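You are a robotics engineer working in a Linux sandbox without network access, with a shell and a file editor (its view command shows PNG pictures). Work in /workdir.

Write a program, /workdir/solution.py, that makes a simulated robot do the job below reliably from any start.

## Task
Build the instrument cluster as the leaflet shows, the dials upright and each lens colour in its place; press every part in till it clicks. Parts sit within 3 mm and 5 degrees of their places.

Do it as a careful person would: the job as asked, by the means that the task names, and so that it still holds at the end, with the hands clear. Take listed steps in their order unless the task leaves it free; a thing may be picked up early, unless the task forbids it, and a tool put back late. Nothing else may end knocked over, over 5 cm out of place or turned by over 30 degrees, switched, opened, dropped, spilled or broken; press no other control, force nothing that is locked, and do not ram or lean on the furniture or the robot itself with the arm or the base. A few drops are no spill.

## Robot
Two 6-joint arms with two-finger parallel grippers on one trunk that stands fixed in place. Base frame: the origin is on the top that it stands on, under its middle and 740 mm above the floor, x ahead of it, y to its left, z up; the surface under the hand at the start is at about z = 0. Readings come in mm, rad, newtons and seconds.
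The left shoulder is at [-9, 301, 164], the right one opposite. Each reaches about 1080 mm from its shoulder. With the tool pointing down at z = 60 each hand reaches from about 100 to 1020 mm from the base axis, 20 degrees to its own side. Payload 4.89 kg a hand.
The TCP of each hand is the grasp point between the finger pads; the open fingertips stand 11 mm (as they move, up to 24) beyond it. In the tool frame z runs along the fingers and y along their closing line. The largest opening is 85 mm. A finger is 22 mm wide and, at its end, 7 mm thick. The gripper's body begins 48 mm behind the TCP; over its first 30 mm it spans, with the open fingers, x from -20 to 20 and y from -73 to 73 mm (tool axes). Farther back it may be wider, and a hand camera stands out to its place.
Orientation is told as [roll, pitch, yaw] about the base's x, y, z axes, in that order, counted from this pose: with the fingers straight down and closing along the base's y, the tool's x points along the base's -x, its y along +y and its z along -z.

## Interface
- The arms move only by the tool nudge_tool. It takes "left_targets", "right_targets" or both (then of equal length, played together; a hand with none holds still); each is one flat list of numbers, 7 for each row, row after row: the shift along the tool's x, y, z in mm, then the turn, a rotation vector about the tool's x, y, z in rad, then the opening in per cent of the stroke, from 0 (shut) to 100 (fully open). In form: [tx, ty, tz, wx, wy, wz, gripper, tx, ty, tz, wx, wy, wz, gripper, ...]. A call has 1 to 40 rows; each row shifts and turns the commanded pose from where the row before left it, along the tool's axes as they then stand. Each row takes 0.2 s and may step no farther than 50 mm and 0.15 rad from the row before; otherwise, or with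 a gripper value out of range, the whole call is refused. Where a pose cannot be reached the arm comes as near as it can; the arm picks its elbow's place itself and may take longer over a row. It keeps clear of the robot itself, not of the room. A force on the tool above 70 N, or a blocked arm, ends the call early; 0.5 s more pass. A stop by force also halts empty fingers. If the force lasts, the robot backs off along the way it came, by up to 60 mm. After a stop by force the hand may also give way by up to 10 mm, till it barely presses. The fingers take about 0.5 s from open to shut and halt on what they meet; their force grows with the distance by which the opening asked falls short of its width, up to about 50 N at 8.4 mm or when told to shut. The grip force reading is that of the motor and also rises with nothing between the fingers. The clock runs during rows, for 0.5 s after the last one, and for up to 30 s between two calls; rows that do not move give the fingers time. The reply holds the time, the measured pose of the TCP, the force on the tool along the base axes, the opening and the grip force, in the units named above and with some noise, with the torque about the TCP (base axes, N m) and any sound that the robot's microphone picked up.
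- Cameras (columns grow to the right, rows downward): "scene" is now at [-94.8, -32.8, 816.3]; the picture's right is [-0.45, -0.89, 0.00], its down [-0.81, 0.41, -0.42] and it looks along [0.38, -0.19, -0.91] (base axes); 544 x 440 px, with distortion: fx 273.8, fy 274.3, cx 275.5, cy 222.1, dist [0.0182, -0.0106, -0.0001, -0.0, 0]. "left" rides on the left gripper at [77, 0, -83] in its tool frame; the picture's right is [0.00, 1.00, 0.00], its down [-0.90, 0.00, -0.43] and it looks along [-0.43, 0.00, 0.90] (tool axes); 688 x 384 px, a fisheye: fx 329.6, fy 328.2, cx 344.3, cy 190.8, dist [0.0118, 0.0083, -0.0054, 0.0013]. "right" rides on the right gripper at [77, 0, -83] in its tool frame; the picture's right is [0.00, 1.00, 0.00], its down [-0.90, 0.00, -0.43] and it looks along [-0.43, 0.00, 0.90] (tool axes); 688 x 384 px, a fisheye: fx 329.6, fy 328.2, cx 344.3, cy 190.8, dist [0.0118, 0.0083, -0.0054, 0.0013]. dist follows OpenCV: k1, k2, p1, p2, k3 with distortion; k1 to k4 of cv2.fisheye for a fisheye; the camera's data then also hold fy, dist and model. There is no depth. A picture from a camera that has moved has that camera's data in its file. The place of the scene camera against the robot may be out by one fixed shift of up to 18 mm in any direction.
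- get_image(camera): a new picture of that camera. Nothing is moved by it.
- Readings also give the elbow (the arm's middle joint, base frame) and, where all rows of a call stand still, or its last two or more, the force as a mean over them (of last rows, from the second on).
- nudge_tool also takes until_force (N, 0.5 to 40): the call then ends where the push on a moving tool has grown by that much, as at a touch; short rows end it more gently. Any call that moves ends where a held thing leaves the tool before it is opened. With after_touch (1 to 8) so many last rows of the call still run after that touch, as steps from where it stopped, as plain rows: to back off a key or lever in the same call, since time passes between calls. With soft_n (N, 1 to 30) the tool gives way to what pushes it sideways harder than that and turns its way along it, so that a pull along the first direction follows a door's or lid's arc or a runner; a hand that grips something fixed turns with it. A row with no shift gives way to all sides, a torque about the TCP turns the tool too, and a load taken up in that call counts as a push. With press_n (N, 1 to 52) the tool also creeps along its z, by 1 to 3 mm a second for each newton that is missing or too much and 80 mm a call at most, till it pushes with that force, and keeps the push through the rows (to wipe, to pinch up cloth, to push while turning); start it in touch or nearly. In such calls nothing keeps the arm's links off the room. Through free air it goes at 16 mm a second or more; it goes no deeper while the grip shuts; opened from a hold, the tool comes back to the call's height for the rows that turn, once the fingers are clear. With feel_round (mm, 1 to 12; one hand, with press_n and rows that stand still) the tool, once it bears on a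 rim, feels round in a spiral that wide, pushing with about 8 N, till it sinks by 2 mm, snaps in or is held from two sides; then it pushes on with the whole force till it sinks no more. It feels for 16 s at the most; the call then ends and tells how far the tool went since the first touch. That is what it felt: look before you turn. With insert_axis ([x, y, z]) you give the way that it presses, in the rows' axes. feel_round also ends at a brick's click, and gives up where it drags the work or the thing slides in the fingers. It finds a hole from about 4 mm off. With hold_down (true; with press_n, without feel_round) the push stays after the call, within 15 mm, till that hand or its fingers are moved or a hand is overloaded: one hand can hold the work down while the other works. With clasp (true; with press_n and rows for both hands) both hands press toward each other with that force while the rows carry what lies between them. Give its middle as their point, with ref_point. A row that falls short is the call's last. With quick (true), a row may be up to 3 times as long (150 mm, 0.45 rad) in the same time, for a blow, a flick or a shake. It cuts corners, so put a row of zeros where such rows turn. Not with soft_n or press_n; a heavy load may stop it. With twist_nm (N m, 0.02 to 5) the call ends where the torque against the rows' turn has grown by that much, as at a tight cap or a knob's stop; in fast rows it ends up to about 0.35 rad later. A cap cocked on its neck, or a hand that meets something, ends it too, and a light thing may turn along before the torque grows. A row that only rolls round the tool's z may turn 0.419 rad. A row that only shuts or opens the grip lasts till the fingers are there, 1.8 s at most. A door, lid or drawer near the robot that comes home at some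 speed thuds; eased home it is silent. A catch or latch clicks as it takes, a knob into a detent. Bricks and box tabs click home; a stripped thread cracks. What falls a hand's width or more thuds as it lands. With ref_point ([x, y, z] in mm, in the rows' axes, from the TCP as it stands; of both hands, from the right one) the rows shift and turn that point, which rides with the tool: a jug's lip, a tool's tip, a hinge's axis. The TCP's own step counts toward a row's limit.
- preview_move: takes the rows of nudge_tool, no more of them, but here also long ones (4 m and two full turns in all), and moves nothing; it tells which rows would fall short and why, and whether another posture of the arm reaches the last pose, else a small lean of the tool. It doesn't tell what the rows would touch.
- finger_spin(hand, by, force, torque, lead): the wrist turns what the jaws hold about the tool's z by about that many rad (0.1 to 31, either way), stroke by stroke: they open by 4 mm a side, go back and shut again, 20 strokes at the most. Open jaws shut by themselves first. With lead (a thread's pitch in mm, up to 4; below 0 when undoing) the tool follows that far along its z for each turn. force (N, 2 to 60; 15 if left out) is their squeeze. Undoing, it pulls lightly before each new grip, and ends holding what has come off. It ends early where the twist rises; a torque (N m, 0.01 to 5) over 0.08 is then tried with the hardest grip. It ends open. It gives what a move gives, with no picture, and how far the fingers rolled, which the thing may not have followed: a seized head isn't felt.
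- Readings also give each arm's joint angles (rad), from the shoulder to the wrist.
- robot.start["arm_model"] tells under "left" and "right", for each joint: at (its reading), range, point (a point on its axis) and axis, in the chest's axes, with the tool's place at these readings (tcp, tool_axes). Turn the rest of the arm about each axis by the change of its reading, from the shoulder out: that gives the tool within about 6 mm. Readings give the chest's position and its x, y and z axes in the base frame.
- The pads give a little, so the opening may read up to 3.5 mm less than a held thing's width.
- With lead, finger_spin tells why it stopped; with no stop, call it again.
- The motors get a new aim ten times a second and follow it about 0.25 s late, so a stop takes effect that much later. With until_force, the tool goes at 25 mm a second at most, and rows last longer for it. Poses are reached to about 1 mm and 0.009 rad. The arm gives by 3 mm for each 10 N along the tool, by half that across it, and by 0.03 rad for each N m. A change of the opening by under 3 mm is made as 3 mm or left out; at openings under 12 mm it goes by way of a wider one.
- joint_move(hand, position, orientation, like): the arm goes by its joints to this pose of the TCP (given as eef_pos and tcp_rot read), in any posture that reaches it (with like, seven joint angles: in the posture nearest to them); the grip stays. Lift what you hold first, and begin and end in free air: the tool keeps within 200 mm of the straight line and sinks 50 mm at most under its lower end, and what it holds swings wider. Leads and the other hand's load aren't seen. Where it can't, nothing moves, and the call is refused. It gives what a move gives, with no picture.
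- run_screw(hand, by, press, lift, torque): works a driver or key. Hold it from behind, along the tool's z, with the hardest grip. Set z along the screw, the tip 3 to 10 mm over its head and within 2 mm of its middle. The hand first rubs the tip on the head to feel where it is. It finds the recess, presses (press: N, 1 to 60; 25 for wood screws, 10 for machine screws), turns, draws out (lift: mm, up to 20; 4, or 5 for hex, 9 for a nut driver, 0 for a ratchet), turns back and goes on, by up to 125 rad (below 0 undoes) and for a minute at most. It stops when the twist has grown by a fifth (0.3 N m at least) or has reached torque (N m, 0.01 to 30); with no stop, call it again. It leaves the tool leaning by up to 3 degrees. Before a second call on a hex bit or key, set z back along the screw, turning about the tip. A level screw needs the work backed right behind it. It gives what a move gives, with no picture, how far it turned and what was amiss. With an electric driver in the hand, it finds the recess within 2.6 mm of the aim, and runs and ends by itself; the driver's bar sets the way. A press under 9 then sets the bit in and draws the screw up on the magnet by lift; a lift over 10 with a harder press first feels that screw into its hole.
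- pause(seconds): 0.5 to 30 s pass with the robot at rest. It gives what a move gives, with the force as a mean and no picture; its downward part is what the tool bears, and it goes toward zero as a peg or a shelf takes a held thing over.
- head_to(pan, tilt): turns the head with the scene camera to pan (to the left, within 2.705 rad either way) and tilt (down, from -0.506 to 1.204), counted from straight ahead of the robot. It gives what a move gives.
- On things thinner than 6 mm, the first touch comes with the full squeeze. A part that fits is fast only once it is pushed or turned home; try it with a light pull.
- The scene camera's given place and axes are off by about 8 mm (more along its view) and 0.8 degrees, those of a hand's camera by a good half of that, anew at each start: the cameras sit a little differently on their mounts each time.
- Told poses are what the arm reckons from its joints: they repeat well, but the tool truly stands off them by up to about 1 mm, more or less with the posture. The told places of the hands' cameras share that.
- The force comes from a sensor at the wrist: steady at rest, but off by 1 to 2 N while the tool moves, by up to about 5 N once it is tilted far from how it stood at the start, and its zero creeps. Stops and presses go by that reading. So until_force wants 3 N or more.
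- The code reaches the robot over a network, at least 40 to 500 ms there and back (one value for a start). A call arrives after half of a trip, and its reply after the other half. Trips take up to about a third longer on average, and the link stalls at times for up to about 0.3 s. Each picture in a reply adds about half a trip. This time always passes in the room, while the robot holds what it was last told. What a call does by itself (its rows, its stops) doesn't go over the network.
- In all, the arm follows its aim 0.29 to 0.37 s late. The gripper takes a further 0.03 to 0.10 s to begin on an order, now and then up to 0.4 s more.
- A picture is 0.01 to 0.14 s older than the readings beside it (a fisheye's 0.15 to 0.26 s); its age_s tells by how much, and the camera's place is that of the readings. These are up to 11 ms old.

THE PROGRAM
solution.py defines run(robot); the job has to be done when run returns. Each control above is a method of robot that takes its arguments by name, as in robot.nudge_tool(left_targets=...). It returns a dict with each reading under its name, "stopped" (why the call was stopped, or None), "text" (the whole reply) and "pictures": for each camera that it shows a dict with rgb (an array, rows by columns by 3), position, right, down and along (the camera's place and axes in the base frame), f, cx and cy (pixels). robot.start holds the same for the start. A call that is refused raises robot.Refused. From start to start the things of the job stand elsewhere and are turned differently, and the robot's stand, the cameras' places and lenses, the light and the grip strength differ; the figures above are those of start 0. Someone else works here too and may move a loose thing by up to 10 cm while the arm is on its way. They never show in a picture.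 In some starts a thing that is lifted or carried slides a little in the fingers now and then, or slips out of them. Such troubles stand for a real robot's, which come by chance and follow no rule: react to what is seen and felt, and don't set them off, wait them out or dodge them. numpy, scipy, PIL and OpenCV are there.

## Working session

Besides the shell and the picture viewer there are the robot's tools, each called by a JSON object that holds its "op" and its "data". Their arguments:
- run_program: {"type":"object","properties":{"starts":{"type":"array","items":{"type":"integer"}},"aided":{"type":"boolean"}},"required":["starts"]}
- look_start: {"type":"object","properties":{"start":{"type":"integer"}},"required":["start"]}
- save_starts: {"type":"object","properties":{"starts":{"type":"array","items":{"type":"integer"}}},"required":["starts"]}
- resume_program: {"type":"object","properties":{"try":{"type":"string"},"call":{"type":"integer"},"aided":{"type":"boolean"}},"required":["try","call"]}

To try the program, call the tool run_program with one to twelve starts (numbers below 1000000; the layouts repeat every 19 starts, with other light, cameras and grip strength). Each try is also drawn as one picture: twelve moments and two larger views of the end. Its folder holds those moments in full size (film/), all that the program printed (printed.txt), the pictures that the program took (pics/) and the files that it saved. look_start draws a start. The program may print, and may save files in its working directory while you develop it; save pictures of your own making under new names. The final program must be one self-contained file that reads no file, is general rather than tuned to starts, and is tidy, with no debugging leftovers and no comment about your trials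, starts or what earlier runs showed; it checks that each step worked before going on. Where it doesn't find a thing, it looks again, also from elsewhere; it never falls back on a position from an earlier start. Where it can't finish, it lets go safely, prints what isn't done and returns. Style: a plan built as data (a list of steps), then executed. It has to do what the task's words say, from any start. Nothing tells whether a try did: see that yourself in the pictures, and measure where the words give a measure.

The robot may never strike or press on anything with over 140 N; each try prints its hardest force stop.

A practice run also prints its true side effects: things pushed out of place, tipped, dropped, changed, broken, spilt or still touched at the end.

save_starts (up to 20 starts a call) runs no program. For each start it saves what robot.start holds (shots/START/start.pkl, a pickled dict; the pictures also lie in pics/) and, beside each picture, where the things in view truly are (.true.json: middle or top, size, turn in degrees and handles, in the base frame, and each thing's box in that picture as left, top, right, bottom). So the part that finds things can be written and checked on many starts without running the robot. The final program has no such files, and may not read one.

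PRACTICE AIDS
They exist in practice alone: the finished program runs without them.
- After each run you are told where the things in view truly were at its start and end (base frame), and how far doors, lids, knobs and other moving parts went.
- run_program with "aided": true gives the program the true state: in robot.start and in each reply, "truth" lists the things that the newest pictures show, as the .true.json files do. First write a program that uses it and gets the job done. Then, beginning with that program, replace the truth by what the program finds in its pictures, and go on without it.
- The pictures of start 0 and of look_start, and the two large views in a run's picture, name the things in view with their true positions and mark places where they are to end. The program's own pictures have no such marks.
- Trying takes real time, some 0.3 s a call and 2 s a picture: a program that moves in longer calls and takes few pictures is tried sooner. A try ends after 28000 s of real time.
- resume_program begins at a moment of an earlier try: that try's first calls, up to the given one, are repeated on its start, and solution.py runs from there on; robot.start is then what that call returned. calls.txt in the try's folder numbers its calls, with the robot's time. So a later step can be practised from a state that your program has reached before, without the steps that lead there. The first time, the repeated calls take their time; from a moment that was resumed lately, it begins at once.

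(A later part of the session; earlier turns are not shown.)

```bash
cd /workdir; ls; wc -l src/*.py
```

```text
__pycache__
dev
pics
runs
shots
solution.py
src
start0
   83 src/a_geometry.py
  200 src/b_arm.py
  112 src/c_view.py
  288 src/d_parts.py
  152 src/e_find.py
  123 src/e_stray.py
   88 src/f_bench.py
  201 src/g_plan.py
  394 src/h_work.py
 1641 total
```

```bash
cd /workdir; cat src/a_geometry.py src/b_arm.py src/c_view.py
```

```text
"""Build the instrument cluster with the right arm, guided by its hand camera and its wrist force."""
import copy
import functools
import itertools
from dataclasses import dataclass, field, replace

import cv2
import numpy as np
from scipy import ndimage
from scipy.optimize import least_squares
from scipy.spatial.distance import cdist
from scipy.spatial.transform import Rotation

# ---------------------------------------------------------------------------------------------
# Poses: 4 x 4 matrices in the base frame, in mm and rad
# ---------------------------------------------------------------------------------------------

UP = np.array([0.0, 0.0, 1.0])
FINGERS_DOWN = np.diag([-1.0, 1.0, -1.0])


class Trouble(Exception):
    """Something did not go as it should; the message says what."""


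def wrap(angle):
    return (angle + np.pi) % (2 * np.pi) - np.pi


def heading(angle):
    return np.array([np.cos(angle), np.sin(angle), 0.0])


def about_z(angle):
    c, s = np.cos(angle), np.sin(angle)
    return np.array([[c, -s, 0.0], [s, c, 0.0], [0.0, 0.0, 1.0]])


def about_y(angle):
    c, s = np.cos(angle), np.sin(angle)
    return np.array([[c, 0.0, s], [0.0, 1.0, 0.0], [-s, 0.0, c]])


def attitude(yaw, lean=0.0):
    """Tool axes with the closing line level and the wrist leaning toward the heading yaw."""
    return about_z(yaw) @ about_y(lean) @ FINGERS_DOWN


def pose(place, axes=np.eye(3)):
    result = np.eye(4)
    result[:3, :3], result[:3, 3] = axes, place
    return result


def inverse(frame):
    return pose(-frame[:3, :3].T @ frame[:3, 3], frame[:3, :3].T)


def carry(frame, points):
    """Points given in a frame, told in that frame's parent."""
    return np.asarray(points, float) @ frame[:3, :3].T + frame[:3, 3]


def shifted(frame, by):
    return pose(frame[:3, 3] + by, frame[:3, :3])


def turn_between(first, second):
    """Rotation vector from one pose to another, in the axes of the first."""
    return Rotation.from_matrix(first[:3, :3].T @ second[:3, :3]).as_rotvec()


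def turned(frame, rotation_vector):
    return pose(frame[:3, 3], frame[:3, :3] @ Rotation.from_rotvec(rotation_vector).as_matrix())


def between(first, second, step, turn):
    """Poses along the straight way, without the first, at most step and turn apart."""
    shift, rotation = second[:3, 3] - first[:3, 3], turn_between(first, second)
    count = int(max(1, np.ceil(np.linalg.norm(shift) / step), np.ceil(np.linalg.norm(rotation) / turn)))
    return [shifted(turned(first, rotation * k / count), shift * k / count) for k in range(1, count + 1)]


# ---------------------------------------------------------------------------------------------
# The arm
# ---------------------------------------------------------------------------------------------

STROKE, PAD_WIDTH, SPIN_LIMIT = 85.0, 22.0, 2.92
UPPER_ARM, FOREARM, SIDE_OFFSET, WRIST_LINK, WRIST_TO_TCP = 425.0, 392.0, 134.0, 100.0, 242.0
BASE_OVERHANG = 100.0


def fingertip(opening):
    """How far the fingertips stand beyond the TCP."""
    return float(np.interp(opening, [12, 25, 42, 59, 72, 85], [24.1, 23.9, 22.3, 19.3, 15.7, 11.0]))


def balls(start, end, radius, spacing=20.0):
    """A capsule as rows of (x, y, z, radius)."""
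    count = int(np.linalg.norm(np.subtract(end, start)) / spacing) + 2
    return np.column_stack([np.linspace(start, end, count), np.full(count, radius)])


@functools.lru_cache
def gripper_shape(opening):
    """Balls that fill the gripper and its camera, in the tool frame."""
    tip, half = fingertip(opening), opening / 2
    shape = [balls([0, 0, -105], [0, 0, -130], 42), balls([0, -22, -80], [0, 22, -80], 18, 12),
             balls([45, -14, -92], [45, 14, -92], 16), balls([82, -14, -100], [82, 14, -100], 18),
             [[*(40 * heading(angle) - 86 * UP), 8] for angle in np.radians(range(0, 360, 18))]]
    for side in (-1, 1):
        for x in (-10, -5, 0, 5, 10):
            shape.append(balls([x, side * (half + 1), tip - 1], [x, side * (half + 6), tip - 1], 1, 3))
        for x in (-7.5, -2.5, 2.5, 7.5):
            shape.append(balls([x, side * (half + 3.5), tip - 3.5], [x, side * (half + 3.5), tip - 38], 3.5, 5))
        for x in (-4, 4):
            shape.append(balls([x, side * (half + 7.5), tip - 14], [x, side * (half + 10), tip - 38], 3.5, 5))
        knuckle, crank = [side * (half + 25.5), tip - 51], [side * (55 + 0.17 * half), -64 - 0.54 * half]
        for x in (-8, 8):
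            shape.append(balls([x, side * (half + 8), tip - 44], [x, *knuckle], 6.5, 7))
            shape.append(balls([x, *knuckle], [x, *crank], 7, 9))
            shape.append(balls([x, *crank], [x, side * 30, -84], 8, 12))
        for x in (-14, 0, 14):
            shape.append(balls([x, side * (half + 7.5), tip - 45], [x, side * 13, -77], 6, 7))
    return np.vstack(shape)


def placed(frame, shape):
    return np.column_stack([carry(frame, shape[:, :3]), shape[:, 3]])


def gap(first, second):
    """The least room between two sets of balls."""
    return (cdist(first[:, :3], second[:, :3]) - first[:, 3:] - second[:, 3]).min()


HEAD_POST = np.vstack([balls([0, 0, -10], [0, 0, 20], 54), balls([0, 0, 20], [0, 0, 90], 38),
                       balls([0, 0, 100], [-40, 0, 800], 26)]
                      + [balls([-40, y, 102], [64, y, 102], 15, 12) for y in (-18, 0, 18)])


class Linkage:
    """An arm's links. A posture is (pan, reach of the wrist, TCP height, pitch, roll, spin)."""

    def __init__(self, start, side):
        self.inward, self.others = 1 if side == "right" else -1, HEAD_POST
        first_joint = start["arm_model"][side]["point"][0]
        self.shoulder = np.array(start["chest position"]) + np.array(first_joint) @ np.array(start["chest axes"])
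        foot = self.shoulder * [1, 1, 0]
        collar = [[*(foot + (BASE_OVERHANG - 22) * heading(angle) + 52 * UP), 22] for angle in np.radians(range(0, 360, 12))]
        self.base = np.vstack([balls(foot, foot + 10 * UP, 76), collar, balls(foot, self.shoulder + 20 * UP, 62)])

    def posture(self, tool):
        along = tool[:3, 2]
        wrist = tool[:3, 3] - WRIST_TO_TCP * along - self.shoulder
        reach = np.sqrt(max(wrist[0] ** 2 + wrist[1] ** 2 - SIDE_OFFSET ** 2, 0.0))
        pan = np.arctan2(wrist[1], wrist[0]) - self.inward * np.arctan2(SIDE_OFFSET, reach)
        ahead, aside = heading(pan), heading(pan + self.inward * np.pi / 2)
        pitch = np.arctan2(along @ ahead, -along[2])
        link = ahead * np.cos(pitch) + UP * np.sin(pitch)
        spin = np.arctan2(link @ tool[:3, 1], -link @ tool[:3, 0])
        return np.array([pan, reach, tool[2, 3], pitch, np.arcsin(along @ aside), spin])

    def tool(self, posture):
        pan, reach, height, pitch, roll, spin = posture
        ahead, aside = heading(pan), heading(pan + self.inward * np.pi / 2)
        link = ahead * np.cos(pitch) + UP * np.sin(pitch)
        along = (ahead * np.sin(pitch) - UP * np.cos(pitch)) * np.cos(roll) + aside * np.sin(roll)
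        across = np.cross(link, along)
        axes = np.column_stack([across * np.sin(spin) - link * np.cos(spin),
                                across * np.cos(spin) + link * np.sin(spin), along])
        place = self.shoulder + reach * ahead + SIDE_OFFSET * aside + WRIST_TO_TCP * along
        return pose([place[0], place[1], height], axes)

    def joints(self, tool):
        """Elbow, end of the forearm and the wrist's two bends, and the direction of the shoulder's axis."""
        pan, _, _, pitch, _, _ = self.posture(tool)
        ahead, aside = heading(pan), heading(pan + self.inward * np.pi / 2)
        wrist = tool[:3, 3] - WRIST_TO_TCP * tool[:3, 2]
        middle = wrist - WRIST_LINK * (ahead * np.cos(pitch) + UP * np.sin(pitch))
        out, rise = (middle - self.shoulder) @ ahead, middle[2] - self.shoulder[2]
        span = max(np.hypot(out, rise), 50.0)
        bend = np.arccos(min(1.0, (UPPER_ARM ** 2 + span ** 2 - FOREARM ** 2) / (2 * UPPER_ARM * span)))
        lift = np.arctan2(rise, out) + bend
        elbow = self.shoulder + UPPER_ARM * (ahead * np.cos(lift) + UP * np.sin(lift))
        return elbow, middle - SIDE_OFFSET * aside, middle, wrist, aside

    def links(self, tool):
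        """Balls for base and upper arm, and balls for forearm and wrist, at this pose of the tool."""
        elbow, first, middle, wrist, aside = self.joints(tool)
        inner = [self.base, balls(self.shoulder, self.shoulder + 158 * aside, 62),
                 balls(self.shoulder + 138 * aside, elbow + 138 * aside, 52)]
        outer = [balls(first, elbow, 50, 30), balls(first - 8 * aside, middle, 50), balls(middle, wrist, 50),
                 balls(wrist - 20 * tool[:3, 2], wrist + 100 * tool[:3, 2], 46)]
        return np.vstack(inner), np.vstack(outer)

    def room(self, tool, shape):
        """The room that arm and hand leave to the robot itself; below 0 where the arm cannot stand so."""
        _, first, _, wrist, _ = self.joints(tool)
        first_out, wrist_out = (np.linalg.norm(joint - np.minimum(self.shoulder, [np.inf, np.inf, joint[2]]))
                                for joint in (first, wrist))
        limits = min(3 * (first_out - 149), 3 * (wrist_out - 201), 200 * (SPIN_LIMIT - abs(self.posture(tool)[5])))
        if limits < 0:
            return limits
        (inner, outer), hand = self.links(tool), placed(tool, shape)
        return min(limits, gap(inner, hand), 2 * gap(self.others, np.vstack([outer, hand])) - 8)

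    def swing(self, first, second):
        """Poses of a swing round the arm's own base, on which no joint winds up."""
        a, b = self.posture(first), self.posture(second)
        count = int(np.ceil(np.max(np.abs(b - a) / [0.09, 35, 35, 0.1, 0.1, 0.12]))) or 1
        return [self.tool(a + (b - a) * k / count) for k in range(1, count)] + [second]


class Hand:
    """One arm with its gripper. Rows count from the commanded pose, so that is tracked as aim."""

    def __init__(self, robot, side):
        self.robot, self.side, self.clicks, self.pops = robot, side, 0, 0
        self.read(robot.start)
        self.aim, self.opening = self.pose, min(self.width, STROKE)

    def read(self, reply):
        axes = Rotation.from_euler("xyz", reply[self.side + "_tcp_rot"]).as_matrix() @ FINGERS_DOWN
        self.pose = pose(reply[self.side + "_eef_pos"], axes)
        self.force = np.array(reply[self.side + "_wrist_force"], float)
        self.width = reply[self.side + "_grip_width"]
        self.stopped = reply["stopped"]
        self.clicks += "snap" in reply["text"]
        self.pops += "pop" in reply["text"]

    def rows(self, poses):
        rows = []
        for last, here in zip([self.aim] + poses, poses):
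            shift = last[:3, :3].T @ (here[:3, 3] - last[:3, 3])
            rows += [*shift, *turn_between(last, here), 100 * self.opening / STROKE]
        return {self.side + "_targets": [float(value) for value in rows]}

    def move(self, *goals, opening=None, step=45.0, rest=0, **options):
        """Go through the goals on straight ways; tell whether that ran to its end."""
        if opening is not None:
            self.opening = float(np.clip(opening, 0, STROKE))
        poses = [self.aim]
        for goal in goals:
            poses += between(poses[-1], goal, step, 0.14)
        poses = poses[1:] + [poses[-1]] * rest
        for first in range(0, len(poses), 40):
            part = poses[first:first + 40]
            self.read(self.robot.nudge_tool(**self.rows(part), **options))
            self.track(part[-1], lost=bool(self.stopped) or "press_n" in options)
            if self.stopped:
                return False
        return True

    def settle(self, goal, point, within=0.4):
        """Work off the arm's play until the point, given in the tool frame, stands where the goal puts it."""
        for _ in range(6):
            turn = turn_between(self.pose, goal)
            miss = carry(goal, point) - carry(self.pose, point)
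            if np.hypot(*miss[:2]) < within and np.linalg.norm(turn) < 0.03 * within:
                return
            self.move(shifted(turned(self.aim, 0.6 * turn), 0.7 * miss), rest=1)

    def track(self, aim, lost):
        """Keep the believed aim within the arm's play of the measured pose, less what it gives."""
        along = self.pose[:3, 2]
        load = self.force if np.linalg.norm(self.force) > 4 else np.zeros(3)
        free = shifted(self.pose, -0.15 * (load + along * (along @ load)))
        shift, rotation = aim[:3, 3] - free[:3, 3], turn_between(free, aim)
        play = 0.0 if lost else 1.0
        self.aim = shifted(turned(free, np.clip(rotation, -0.012 * play, 0.012 * play)),
                           np.clip(shift, -1.2 * play, 1.2 * play))

    def can_go(self, goals):
        """Ask the robot whether the arm gets through the goals without meeting itself."""
        keep = np.unique(np.linspace(0, len(goals) - 1, 40).round().astype(int))
        try:
            reply = self.robot.preview_move(**self.rows([goals[k] for k in keep]))
        except self.robot.Refused:
            return False
        return "every row is in reach" in reply["text"]


# ---------------------------------------------------------------------------------------------
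# Pictures of the hand camera
# ---------------------------------------------------------------------------------------------

@dataclass
class Camera:
    """What all pictures share: the mount (a shift and a turn in the camera's axes) and the bench's tint."""
    mount: np.ndarray = None
    tints: list = field(default_factory=list)


class View:
    """A fisheye picture as three channels, all zero on the bench: lighter, cooler and greener."""

    def __init__(self, picture, tool, camera, robot_shape):
        self.focal = np.array([picture["f"], picture["fy"]])
        self.centre = np.array([picture["cx"], picture["cy"]])
        self.lens = np.r_[np.asarray(picture["dist"])[::-1], 1.0]
        axes = np.column_stack([picture["right"], picture["down"], picture["along"]])
        self.told = pose(tool[:3, 3], Rotation.from_matrix(axes).as_matrix())
        self.tool, self.camera = tool, camera
        if camera.mount is None:
            camera.mount = np.r_[carry(inverse(self.told), picture["position"]), 0, 0, 0]
        rgb = cv2.GaussianBlur(np.asarray(picture["rgb"], np.float32), (0, 0), 0.6) + 6
        red, green, blue = np.moveaxis(np.log(rgb), -1, 0)
        self.channels = np.dstack([np.log(rgb.mean(-1)), blue - red, green - (red + blue) / 2])
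        self.clear = self.unhidden(robot_shape)
        self.channels -= self.bench_colour().astype(np.float32)

    def bench_colour(self):
        """The bench is the commonest colour round the parts; its tint is pooled over the first pictures."""
        colours, clear = self.flatten(Grid((0, -550), (480, 100), 5.0), 0.0)
        colours = colours[clear]
        if len(self.camera.tints) < 7:
            self.camera.tints.append(np.median(colours[:, 1:], 0))
        tint = np.median(self.camera.tints, 0)
        alike = np.linalg.norm(colours[:, 1:] - tint, axis=1) < 0.12
        return np.r_[np.median(colours[alike, 0] if alike.sum() > 50 else self.channels[..., 0]), tint]

    @property
    def frame(self):
        return self.told @ turned(pose(self.camera.mount[:3]), self.camera.mount[3:])

    @property
    def place(self):
        return carry(self.told, self.camera.mount[:3])

    def project(self, points):
        local = carry(inverse(self.frame), points)
        aside = np.hypot(local[..., 0], local[..., 1]) + 1e-9
        angle = np.arctan2(aside, local[..., 2])
        return local[..., :2] * (angle * np.polyval(self.lens, angle ** 2) / aside)[..., None] * self.focal + self.centre

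    def unhidden(self, robot_shape):
        """Mask of the pixels that show neither the robot nor the lens's black corners."""
        rows, columns = self.channels.shape[:2]
        pixels = np.stack(np.meshgrid(np.arange(1.5, columns, 4), np.arange(1.5, rows, 4)), -1)
        plane = (pixels - self.centre) / self.focal
        bent = np.linalg.norm(plane, axis=-1, keepdims=True)
        angle = bent / np.polyval(self.lens, bent ** 2)
        rays = np.concatenate([plane * np.sin(angle) / bent, np.cos(angle)], -1)
        centres = carry(inverse(self.frame), robot_shape[:, :3])
        distance = np.linalg.norm(centres, axis=1)
        seen = distance > robot_shape[:, 3] + 25
        limit = np.sqrt(distance[seen] ** 2 - (robot_shape[seen, 3] + 2.5) ** 2)
        clear = (rays @ centres[seen].T < limit).all(-1) & (angle[..., 0] < 1.0)
        return cv2.resize(clear.astype(np.uint8), (columns, rows), interpolation=cv2.INTER_NEAREST)

    def without(self, *parts):
        """The same picture with known parts masked out."""
        view = copy.copy(self)
        view.clear = self.clear.copy()
        for part in parts:
            for outline, top in part.kind.blocks or [(part.kind.outline, part.kind.height)]:
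                corners = np.vstack([np.insert(outline, 2, height, 1) for height in (0, top)])
                edges = carry(part.frame, np.linspace(corners, np.roll(corners, -1, 0), 8).reshape(-1, 3))
                cv2.fillConvexPoly(view.clear, cv2.convexHull(np.int32(self.project(edges).round())), 0)
        return view

    def sample(self, pixels):
        """Colours at the pixels, and whether each shows the room."""
        pixels = pixels.astype(np.float32)
        return (cv2.remap(self.channels, pixels, None, cv2.INTER_LINEAR, borderMode=cv2.BORDER_REPLICATE),
                cv2.remap(self.clear, pixels, None, cv2.INTER_NEAREST) > 0)

    def flatten(self, grid, height):
        """The picture as seen from straight above, true for what lies at this height."""
        return self.sample(self.project(grid.points(height)))


@dataclass
class Grid:
    """A raster on the bench: rows run along x, columns along y."""
    low: tuple
    high: tuple
    cell: float

    @classmethod
    def around(cls, place, half, cell):
        return cls((place[0] - half, place[1] - half), (place[0] + half, place[1] + half), cell)

    def points(self, height=0.0):
        x, y = np.meshgrid(*(np.arange(a, b + 1e-6, self.cell) for a, b in zip(self.low, self.high)), indexing="ij")
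        return np.stack([x, y, np.full_like(x, height, float)], -1)

    def place(self, index):
        return np.array(self.low) + np.asarray(index) * self.cell

    def index(self, places):
        return np.rint((np.asarray(places)[..., :2] - self.low) / self.cell).astype(int)
```

```bash
cd /workdir; cat src/d_parts.py src/e_find.py
```

```text
# ---------------------------------------------------------------------------------------------
# The parts: how they look, what room they take and how they can be held. A part's frame has its
# origin under its middle. Its x points to the glass of a lying bulb, to twelve o'clock on a dial,
# and to the far side of housing and cover; u, v and w are a point's place in that frame.
# ---------------------------------------------------------------------------------------------

def ramp(value, none, full):
    return np.clip((value - none) / (full - none), 0.0, 1.0)


def shade(name, channels):
    """How well each pixel fits a named shade: from 0 to 1, or on an open scale for the comparatives."""
    light, cool, green = np.moveaxis(channels, -1, 0)
    shades = {
        "bench": lambda: ramp(np.hypot(cool, 1.5 * green), 0.24, 0.14),
        "wood": lambda: shade("bench", channels) * ramp(light, 0.0, 0.2),
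        "grey": lambda: ramp(cool, 0.08, 0.18) * ramp(cool, 0.85, 0.7) * ramp(np.abs(green), 0.2, 0.13),
        "white": lambda: shade("grey", channels) * ramp(light, 0.0, 0.25),
        "dark": lambda: ramp(cool, 0.08, 0.18) * ramp(np.abs(green), 0.2, 0.13) * ramp(light, 0.35, 0.1),
        "steel blue": lambda: ramp(cool, 0.55, 0.7),
        "orange": lambda: ramp(cool, -0.25, -0.45) * ramp(green, -0.25, -0.12) * ramp(light, -0.6, -0.35),
        "red": lambda: ramp(green, -0.18, -0.32) * ramp(cool, 0.1, -0.1),
        "green": lambda: ramp(green, 0.3, 0.45),
        "blue": lambda: ramp(cool, 0.9, 1.15),
        "cooler": lambda: cool,
        "warmer": lambda: -np.exp(cool),
        "greener": lambda: green,
        "redder": lambda: -np.exp(green + cool / 2),
        "lighter": lambda: 0.3 * light,
        "darker": lambda: -0.3 * np.exp(light),
        "paler": lambda: cool + 0.3 * light,
    }
    return 1 - shade(name[4:], channels) if name.startswith("not ") else shades[name]()


@dataclass
class Rim:
    """An edge that shows in pictures: inside it, the shade named as contrast is stronger."""
    places: np.ndarray
    normals: np.ndarray
    profile: list
    contrast: str

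    def outline(self, eye):
        """The points of the profile, (outward, height), that stand out farthest for an eye in the part's frame."""
        out, height = np.array(self.profile, float).T
        ahead = ((self.places - eye[:2]) * self.normals).sum(1)[:, None] + out
        best = np.argmax(np.arctan2(ahead, eye[2] - height), 1)
        return np.column_stack([self.places + self.normals * out[best, None], height[best]])


def circle(count):
    angles = np.arange(count) * 2 * np.pi / count
    return np.column_stack([np.cos(angles), np.sin(angles)])


def round_rim(middle, profile, contrast, count=36, hole=False):
    sign = -1 if hole else 1
    return Rim(np.tile(middle, (count, 1)), sign * circle(count), [(sign * r, z) for r, z in profile], contrast)


def lathed(profile, count):
    """Points on a round body with an outline of (radius, height)."""
    return np.vstack([np.insert(radius * circle(count), 2, height, 1) for radius, height in profile])


def straight_rim(corners, profile, contrast, spacing=6.0):
    """A rim along corners that run anticlockwise."""
    places, normals = [], []
    for a, b in zip(np.array(corners[:-1], float), np.array(corners[1:], float)):
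        length = np.linalg.norm(b - a)
        count, margin = max(3, int(length / spacing)), min(3.0, 0.25 * length) / length
        places.append(a + np.linspace(margin, 1 - margin, count)[:, None] * (b - a))
        normals.append(np.tile([b[1] - a[1], a[0] - b[0]], (count, 1)) / length)
    return Rim(np.vstack(places), np.vstack(normals), profile, contrast)


def box(u, v, near, far, half):
    """Signed distance from a rectangle that is symmetric in v."""
    along, across = np.maximum(near - u, u - far), np.abs(v) - half
    return np.where((along > 0) & (across > 0), np.hypot(along, across), np.maximum(along, across))


def band(distance, low, high):
    return (distance >= low) & (distance <= high)


def ring(low, high):
    return lambda u, v: band(np.hypot(u, v), low, high)


def prisms(w, *layers):
    """Distance from upright bodies, each given as (distance from its outline, height)."""
    return np.min([np.hypot(np.maximum(outline, 0), np.maximum(w - top, 0)) for outline, top in layers], 0)


@dataclass(eq=False)
class Grip:
    """The tool's pose in the part's frame. A grip that does not fit serves only to move the part.

    With drag, the fingertips stand on top of the part, to push it home or to draw it along by that much."""
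    hold: np.ndarray
    width: float
    lean: float
    fits: bool
    edge: bool = False
    drag: np.ndarray = None


def grips(middle, width, tip, yaws, leans, fits=False, edge=False, rise=5.0):
    """Grips about a point of the part, with the pads' lowest corners at the height tip.

    Leaning pads end higher than that at the point itself, by rise at the most. With edge, the
    point lies near a side of the pads, which leaves more room on that side."""
    found = []
    for yaw, lean in itertools.product(yaws, leans):
        axes, low_side = attitude(yaw, lean), -1 if lean < 0 else 1
        most = rise / np.tan(abs(lean) + 1e-9)
        aheads = [3.5 - 3 * abs(lean), PAD_WIDTH - 3.5] if edge else [min(PAD_WIDTH / 2 * np.cos(lean), most)]
        for ahead in (ahead for ahead in aheads if ahead <= most):
            corner = np.r_[middle, tip] + low_side * ahead * heading(yaw)
            hold = pose(corner - axes @ [-low_side * PAD_WIDTH / 2, 0, fingertip(width)], axes)
            found.append(Grip(hold, width, lean, fits, edge))
    return found


@dataclass(eq=False)
class Kind:
    """Patches (shade, region) find a part in a picture flattened at level; rims then place it exactly.

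    Top tells where the fingertips can stand on it: over which point, how far over it and how far apart.
    Tint and skin (points on its surface) find a part that has fallen; waist is the middle of its widest section."""
    name: str
    height: float
    outline: np.ndarray
    solid: callable
    patches: list
    rims: list
    level: float
    cell: float = 1.5
    turns: int = 1
    strictness: float = 1.0
    needle: float = None
    grips: list = field(default_factory=list)
    top: tuple = None
    blocks: list = None
    tint: str = "grey"
    skin: np.ndarray = None
    waist: tuple = None
    upright: np.ndarray = field(default_factory=lambda: np.eye(4))

    def radius(self):
        return np.linalg.norm(self.outline, axis=1).max()

    def shape(self):
        """Small balls round the part's sides and under it."""
        corners = np.vstack([self.outline, self.outline[:1]])
        return np.vstack([balls([*a * scale, w], [*b * scale, w], 0.5, 12) for a, b in zip(corners, corners[1:])
                          for scale, w in ((1, 0), (1, self.height), (0.6, 0))])


ANY_YAW = np.radians(np.arange(-180, 180, 15))
ENDWISE, CROSSWISE = np.array([0, np.pi]), np.array([-np.pi / 2, np.pi / 2])
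LEANS = (0, 0.15, -0.15, 0.3, -0.3, 0.45, -0.45, 0.6, -0.6, 0.8)
FINE_LEANS = LEANS + (0.07, -0.07, 0.23, -0.23, 0.38, -0.38)
SOCKETS = [(-31.0, 32.0 * k) for k in (2, 1, 0, -1, -2)]
LEFT_WELL, RIGHT_WELL = (16.0, 35.0), (16.0, -42.0)
WEB = (16.0, -6.35)
CASE = [(54, -57), (54, 57), (30.5, 79.8), (-39, 83.8), (-52, 74), (-52, -74), (-39, -83.8), (30.5, -79.8), (54, -57)]
TAPER = 0.0575


def case(u, v):
    """Signed distance from the outline that housing and cover share."""
    return np.max([((u - a[0]) * (b[1] - a[1]) - (v - a[1]) * (b[0] - a[0])) / np.hypot(b[0] - a[0], b[1] - a[1])
                   for a, b in zip(CASE, CASE[1:])], 0)


def to_sockets(u, v):
    return np.min([np.hypot(u - a, v - b) for a, b in SOCKETS], 0)


def to_windows(u, v):
    return np.minimum(np.hypot(u - LEFT_WELL[0], v - LEFT_WELL[1]) - 26, np.hypot(u - RIGHT_WELL[0], v - RIGHT_WELL[1]) - 21)


def lens_kind(colour, contrast):
    return Kind(colour + " lens", 16, 11 * circle(12), lambda u, v, w: prisms(w, (np.hypot(u, v) - 11, 16)),
                [(colour, ring(0, 9)), ("not " + colour, ring(17, 20)), ("not " + colour, ring(14, 17))],
                [round_rim((0, 0), [(11, 5.5), (11, 12), (9.5, 15)], contrast)], level=12, top=((0, 0, 0), 16, 0),
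                tint=colour, skin=lathed([(8.4, 0), (8.4, 5.5), (11, 5.5), (11, 12), (9.5, 15)], 20), waist=(0, 0, 10),
                grips=grips((0, 0), 22, 6.5, ANY_YAW, LEANS[:5], fits=True) + grips((0, 0), 22, 2.5, ANY_YAW, LEANS[3:])
                + grips((0, 0), 22, 8, ANY_YAW, FINE_LEANS, edge=True))


def dial_kind(name, radius, needle):
    beside_key = (ENDWISE[:, None] + np.radians(np.arange(-50, 51, 12.5))).ravel()
    return Kind(name, 26, (radius + 1) * circle(20),
                lambda u, v, w: prisms(w, (np.hypot(u, v) - radius, 26), (box(u, v, 0, radius + 4, 4), 22)),
                [("white", ring(0, radius - 6)), ("white", ring(radius - 5, radius - 2)),
                 ("not white", ring(radius + 1.5, radius + 4))],
                [round_rim((0, 0), [(radius + 0.4, 25.3)], "paler", 48)], level=26, needle=needle,
                top=((0, 0, 0), 26, 2 * radius - 18),
                skin=lathed([(radius, 0), (radius, 26), (radius / 2, 0), (radius / 2, 26)], 28), waist=(0, 0, 13),
                grips=grips((0, 0), 2 * radius, 14, beside_key, LEANS[:3], fits=True)
                + grips((0, 0), 2 * radius, 8, beside_key, LEANS) + grips((0, 0), 2 * radius, 17, beside_key, LEANS))


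def bezel_kind(name, radius):
    return Kind(name, 14, radius * circle(20), lambda u, v, w: prisms(w, (np.hypot(u, v) - radius, 14)),
                [("grey", ring(radius - 4.5, radius - 1)), ("not grey", ring(radius + 2, radius + 5)),
                 ("not white", ring(0, radius - 15))],
                [round_rim((0, 0), [(radius + 0.1, 11.5)], "cooler", 48)], level=13, top=((0, 0, 0), 14, 2 * radius - 12),
                skin=lathed([(radius - 4, 0), (radius, 6.5), (radius, 11.5), (radius - 4, 14)], 28), waist=(0, 0, 10),
                grips=grips((0, 0), 2 * radius, 7, ANY_YAW, LEANS[:3], fits=True) + grips((0, 0), 2 * radius, 2.5, ANY_YAW, LEANS[3:]))


def bulb_kind():
    """A bulb lies on its side, so it is taken with the hand leaning far over its glass."""
    def plan(u, v):
        return np.minimum(box(u, v, -5, 12, 6), box(u, v, -12, 0, 4.4))

    def flank(first, last, radius):
        profile = [(radius * a, 6 + radius * b) for a, b in circle(24)]
        return [straight_rim(line, profile, "cooler", 1.5) for line in ([(first, 0), (last, 0)], [(last, 0), (first, 0)])]

    upright = pose([6, 0, 12], about_y(-np.pi / 2))
    low = functools.partial(grips, rise=2.0)
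    collar = straight_rim([(-1, -3), (-1, 3)], [(0, 11.8)], "cooler", 1.0)
    pin_end = straight_rim([(-12, 2.5), (-12, -2.5)], [(0, 3), (0, 9)], "cooler", 1.0)
    return Kind("bulb", 12, np.array([(12, -6), (12, 6), (-12, 6), (-12, -6)], float),
                lambda u, v, w: np.hypot(np.maximum(np.abs(u) - 12, 0), np.maximum(np.hypot(v, w - 6) - 6, 0)),
                [("white", lambda u, v: box(u, v, 0, 10, 4.5) <= 0), ("grey", lambda u, v: box(u, v, -10.5, 0, 3) <= 0),
                 ("not grey", lambda u, v: band(plan(u, v), 2.5, 5))],
                flank(-3, 12, 6) + flank(-12, -5, 3.9) + [collar, pin_end], level=6, cell=1.2, turns=16,
                grips=low((4.2, 0), 12, 1.2, [0], [1.05], fits=True)
                + low((0, 0), 24, 1.5, CROSSWISE, LEANS) + low((0, 0), 24, 1.5, CROSSWISE, FINE_LEANS, edge=True)
                + low((5, 0), 12, 1.5, ENDWISE, LEANS) + low((8, 0), 12, 1.5, ENDWISE, FINE_LEANS, edge=True)
                + low((2, 0), 12, 1.5, ENDWISE, FINE_LEANS, edge=True) + low((-9, 0), 10.5, 1.5, ENDWISE, FINE_LEANS, edge=True),
                top=((6, 0, 6), 6, 0), upright=upright, waist=(4, 0, 6),
                skin=carry(inverse(upright), lathed([(3.9, 0), (3.9, 6), (6, 8), (6, 15), (6, 22), (4, 24)], 14)))


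BULB = bulb_kind()
SPEEDOMETER = dial_kind("speedometer", 27.5, needle=np.radians(125))
FUEL_GAUGE = dial_kind("fuel gauge", 22.5, needle=np.radians(65.5))
LARGE_BEZEL, SMALL_BEZEL = bezel_kind("large bezel", 29), bezel_kind("small bezel", 24)
ORANGE_LENS, GREEN_LENS = lens_kind("orange", "warmer"), lens_kind("green", "greener")
BLUE_LENS, RED_LENS = lens_kind("blue", "cooler"), lens_kind("red", "redder")
COVER = Kind(
    "cover", 40, np.array(CASE[:-1], float),
    lambda u, v, w: prisms(w, (np.maximum(case(u, v), -to_windows(u, v)), 25.5), (box(u, v, 46, 55, 60), 40)),
    [("dark", lambda u, v: (case(u, v) < -4) & (to_windows(u, v) > 3) & (to_sockets(u, v) > 11) & (u > -42)),
     ("not dark", lambda u, v: to_windows(u, v) < -5), ("not dark", lambda u, v: band(case(u, v), 12, 18)),
     ("dark", lambda u, v: band(to_windows(u, v), 2, 7))],
    [round_rim(LEFT_WELL, [(25.7, 24.5)], "cooler", hole=True),
     round_rim(RIGHT_WELL, [(20.7, 24.5)], "cooler", hole=True),
     straight_rim(CASE[1:], [(0, 0), (0, 24.5)], "cooler")], level=25, cell=4.0, turns=72, strictness=0.5,
    top=((*WEB, 0), 25, 0),
    skin=np.vstack([np.insert(np.linspace(CASE[:-1], CASE[1:], 4, endpoint=False).reshape(-1, 2), 2, w, 1) for w in (0, 25)]
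                   + [lathed([(r, 25)], 20) + [*well, 0] for well, r in ((LEFT_WELL, 28), (RIGHT_WELL, 23))]),
    grips=grips(WEB, 35.5, 20.5, ENDWISE, [0], fits=True) + grips(WEB, 35.5, 14, ENDWISE, LEANS)
    + grips((-29.8, 35), 44.4, 14, CROSSWISE, LEANS) + grips((-27, -42), 50.1, 14, CROSSWISE, LEANS)
    + grips((18, 69.5), 22, 14, ENDWISE - TAPER, LEANS) + grips((17.6, -70.2), 20.7, 14, ENDWISE + TAPER, LEANS))
HOUSING = Kind(
    "housing", 27, np.array([(54, -58), (54, 58), (42, 69), (42, 102), (-42, 102), (-42, 82), (-52, 74),
                             (-52, -74), (-42, -82), (-42, -102), (42, -102), (42, -69)], float),
    lambda u, v, w: prisms(w, (box(u, v, -42, 42, 102), 10), (np.hypot(np.abs(u) - 34.3, np.abs(v) - 94.5) - 4, 14),
                           (np.maximum(case(u, v), -7 - case(u, v)), 22), (np.abs(case(u, v) + 5) - 2, 26),
                           (case(u, v), 16), (to_sockets(u, v) - 8, 27), (np.abs(to_windows(u, v) - 3.8) - 1.5, 23.5)),
    [("white", lambda u, v: (case(u, v) < -4) & (to_sockets(u, v) > 12)), ("not white", lambda u, v: to_sockets(u, v) < 7),
     ("not white", lambda u, v: band(case(u, v), 6, 12)), ("steel blue", lambda u, v: (np.abs(u) < 26) & band(np.abs(v), 90, 99))],
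    [straight_rim(side, [(0.5, 9.2), (0.5, 21.7), (-4, 26)], "cooler") for side in (CASE[:2], CASE[4:6])]
    + [round_rim(middle, [(7.85, 15.6), (7.85, 26.7)], "darker", 16) for middle in SOCKETS]
    + [straight_rim([(42 * s, 86 * s), (42 * s, 102 * s), (-42 * s, 102 * s), (-42 * s, 86 * s)], [(-0.3, 0), (-0.3, 9.2)], "cooler")
       for s in (1, -1)], level=22, cell=3.0, turns=72,
    blocks=[(np.array(CASE[:-1], float), 24), (np.array([(42.0, -102), (42, 102), (-42, 102), (-42, -102)]), 10)])
RACK = Kind(
    "rack", 16, np.array([(11, -100), (11, 100), (-11, 100), (-11, -100)], float),
    lambda u, v, w: prisms(w, (box(u, v, -11, 11, 100), 16)),
    [("wood", lambda u, v: box(u, v, -10, 10, 95) <= 0), ("not wood", lambda u, v: band(box(u, v, -11, 11, 95), 2, 8))],
    [straight_rim([(11 * s, -88 * s), (11 * s, 88 * s)], [(0, 15)], "lighter") for s in (1, -1)]
    + [round_rim((0, 0), [(4.8, 15)], "lighter", 16, hole=True)], level=15, cell=2.0, turns=72, tint="wood")
LOOSE_KINDS = [COVER, SPEEDOMETER, FUEL_GAUGE, LARGE_BEZEL, SMALL_BEZEL, ORANGE_LENS, GREEN_LENS, BLUE_LENS, RED_LENS, BULB]


# ---------------------------------------------------------------------------------------------
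# Finding parts in pictures
# ---------------------------------------------------------------------------------------------

@dataclass(eq=False)
class Part:
    kind: Kind
    frame: np.ndarray
    score: float = 0.0

    @property
    def place(self):
        return self.frame[:3, 3]

    @property
    def yaw(self):
        return np.arctan2(self.frame[1, 0], self.frame[0, 0])

    def distance(self, points):
        return self.kind.solid(*carry(inverse(self.frame), points).T)

    def overlaps(self, other):
        small, large = sorted((self, other), key=lambda part: part.kind.radius)
        middle = carry(inverse(large.frame), small.place)[:2]
        return cv2.pointPolygonTest(np.float32(large.kind.outline), tuple(middle), True) > -0.4 * small.kind.radius


def apart(first, second):
    """Distance between two places, seen from above."""
    return np.hypot(first[0] - second[0], first[1] - second[1])


def candidates(view, kind, middle, half, floor=0.0, least=0.3):
    """Where the picture looks like this kind of part, within a square on the bench; best first."""
    margin = kind.radius + 12
    grid = Grid.around(middle, half + margin, kind.cell)
    channels, clear = view.flatten(grid, floor + kind.level)
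    maps = [np.where(clear, shade(name, channels), 0.5).astype(np.float32) for name, _ in kind.patches]
    steps = np.arange(-int(margin / kind.cell), int(margin / kind.cell) + 1) * kind.cell
    x, y = np.meshgrid(steps, steps, indexing="ij")
    best, best_yaw = np.zeros(clear.shape), np.zeros(clear.shape)
    for yaw in np.arange(kind.turns) * 2 * np.pi / kind.turns:
        u, v = x * np.cos(yaw) + y * np.sin(yaw), y * np.cos(yaw) - x * np.sin(yaw)
        score = np.ones(clear.shape)
        for fits, (_, region) in zip(maps, kind.patches):
            kernel = region(u, v).astype(np.float32)
            score *= cv2.filter2D(fits, -1, kernel / kernel.sum())
        best_yaw[score > best] = yaw
        best = np.maximum(best, score)
    found = []
    peaks = np.argwhere((best > least) & (best == ndimage.maximum_filter(best, 5)))
    for peak in sorted(map(tuple, peaks), key=lambda index: -best[index]):
        place = np.r_[grid.place(peak), floor]
        if np.abs(place[:2] - middle[:2]).max() <= half and all(apart(place, o.place) > 1.2 * kind.radius for o in found):
            found.append(Part(kind, pose(place, about_z(best_yaw[peak])), best[peak]))
    return found


def trace(view, part, span):
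    """Seek the part's rims within span pixels of where they should show.

    Gives the rim points in the part's frame, the pixels found, the normals in the picture, and
    the number of points that were in view."""
    eye = carry(inverse(part.frame), view.place)
    rims = part.kind.rims
    points = np.vstack([rim.outline(eye) for rim in rims])
    tangents = np.vstack([rim.normals for rim in rims]) @ [[0, 1, 0], [-1, 0, 0]]
    contrasts = np.concatenate([[rim.contrast] * len(rim.places) for rim in rims])
    pixels = view.project(carry(part.frame, points))
    along = view.project(carry(part.frame, points + 0.1 * tangents)) - pixels
    along /= np.linalg.norm(along, axis=1, keepdims=True)
    normals = along @ [[0, 1], [-1, 0]]
    offsets = np.arange(-span - 2, span + 2.01, 0.25)
    lines = pixels[:, None] + offsets[:, None] * normals[:, None]
    samples = [view.sample(lines + k * along[:, None]) for k in (-1, 0, 1)]
    channels, profiles = np.mean([sample[0] for sample in samples], 0), np.zeros(lines.shape[:2])
    for name in set(contrasts):
        profiles[contrasts == name] = shade(name, channels[contrasts == name])
    fall = -4 * ndimage.gaussian_filter1d(profiles, 2.5, axis=1, order=1)[:, 8:-8]
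    peak = fall.argmax(1)
    in_view = samples[1][1].all(1)
    good = in_view & (peak > 0) & (peak < fall.shape[1] - 1) & (fall.max(1) > 0.025)
    before, top, after = (fall[good, peak[good] + k] for k in (-1, 0, 1))
    offset = offsets[8 + peak[good]] + 0.125 * (before - after) / np.minimum(before - 2 * top + after, -1e-9)
    return points[good], pixels[good] + offset[:, None] * normals[good], normals[good], in_view.sum()


def refine(part, views, spans=(5, 3, 2), calibrate=False):
    """Fit the part's place and turn to its rims; with calibrate also its height and the camera's mount.

    Gives the share of the rim in view that lies where it should."""
    camera, share = views[0].camera, 0.0
    for span in spans:
        traces = [trace(view, part, span) for view in views]
        if sum(len(points) for points, *_ in traces) < 10:
            return 0.0
        frame, mount = part.frame, camera.mount

        def misses(x):
            """The unknowns: blur's swelling of the outline, x, y and turn; then height and mount."""
            part.frame = pose(frame[:3, 3] + [x[1], x[2], x[4] if calibrate else 0.0],
                              frame[:3, :3] @ about_z(x[3] / 50 if part.kind.turns > 1 else 0.0))
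            if calibrate:
                camera.mount = mount + x[5:] * [1, 1, 1, 0.005, 0.005, 0.005]
            return np.concatenate([((view.project(carry(part.frame, points)) - pixels) * normals).sum(1) + 0.3 * x[0]
                                   for view, (points, pixels, normals, _) in zip(views, traces)] + [0.3 * x[:1], 0.03 * x[1:]])

        solved = least_squares(misses, np.zeros(11 if calibrate else 4), loss="soft_l1" if span > 3 else "cauchy",
                               f_scale=0.6, max_nfev=15)
        share = (np.abs(misses(solved.x)[:-len(solved.x)]) < 1.2).sum() / sum(found[3] for found in traces)
    return share


def needle(view, dial):
    """The heading of the red needle in a dial's frame, and how clearly it stands out."""
    rays = circle(360)[:, None] * np.linspace(0.2, 0.7, 14)[:, None] * dial.kind.radius
    channels, clear = view.sample(view.project(carry(dial.frame, np.insert(rays, 2, 26.0, 2))))
    redness = channels @ [0, -0.5, -1]
    redness = ndimage.gaussian_filter1d(((redness - np.median(redness)) * clear).mean(1), 1.5, mode="wrap")
    near = redness.argmax() + np.arange(-12, 13)
    weights = np.maximum(redness[near % 360] - 0.4 * redness.max(), 1e-9)
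    return np.radians(near @ weights / weights.sum()), redness.max()


def recognise(view, kind, middle, half, floor):
    """The parts of a kind that lie on the bench within a square, exactly placed; best first."""
    parts = []
    steeply_seen = [part for part in candidates(view, kind, middle, half, floor)
                    if apart(part.place, view.place) < 1.25 * (view.place[2] - floor)]
    for part in steeply_seen[:8]:
        first_span = max(5, round(1700 / np.linalg.norm(part.place - view.place)))
        part.score = (part.score * refine(part, [view], (first_span, 4, 3, 2))) ** kind.strictness
        around, clear = view.sample(view.project(part.place + (circle(48) * (kind.radius + 10)) @ np.eye(2, 3))[None])
        on_bench = shade("bench", around[clear]).sum() > 0.3 * clear.sum()
        if kind.needle:
            angle, redness = needle(view, part)
            part.frame = pose(part.place, about_z(angle - kind.needle))
            part.score *= ramp(redness, 0.02, 0.05)
        if on_bench and part.score > 0.4:
            parts.append(part)
    return sorted(parts, key=lambda part: -part.score)


def is_gone(view, part):
    """Whether the picture shows bare bench where the part was."""
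    u, v = np.mgrid[-1:1:21j, -1:1:21j] * part.kind.radius
    inside = part.kind.patches[0][1](u, v)
    points = np.column_stack([u[inside], v[inside], np.full(inside.sum(), part.kind.level)])
    channels, clear = view.sample(view.project(carry(part.frame, points))[None])
    return clear.mean() > 0.5 and shade("bench", channels[clear]).mean() > 0.85
```

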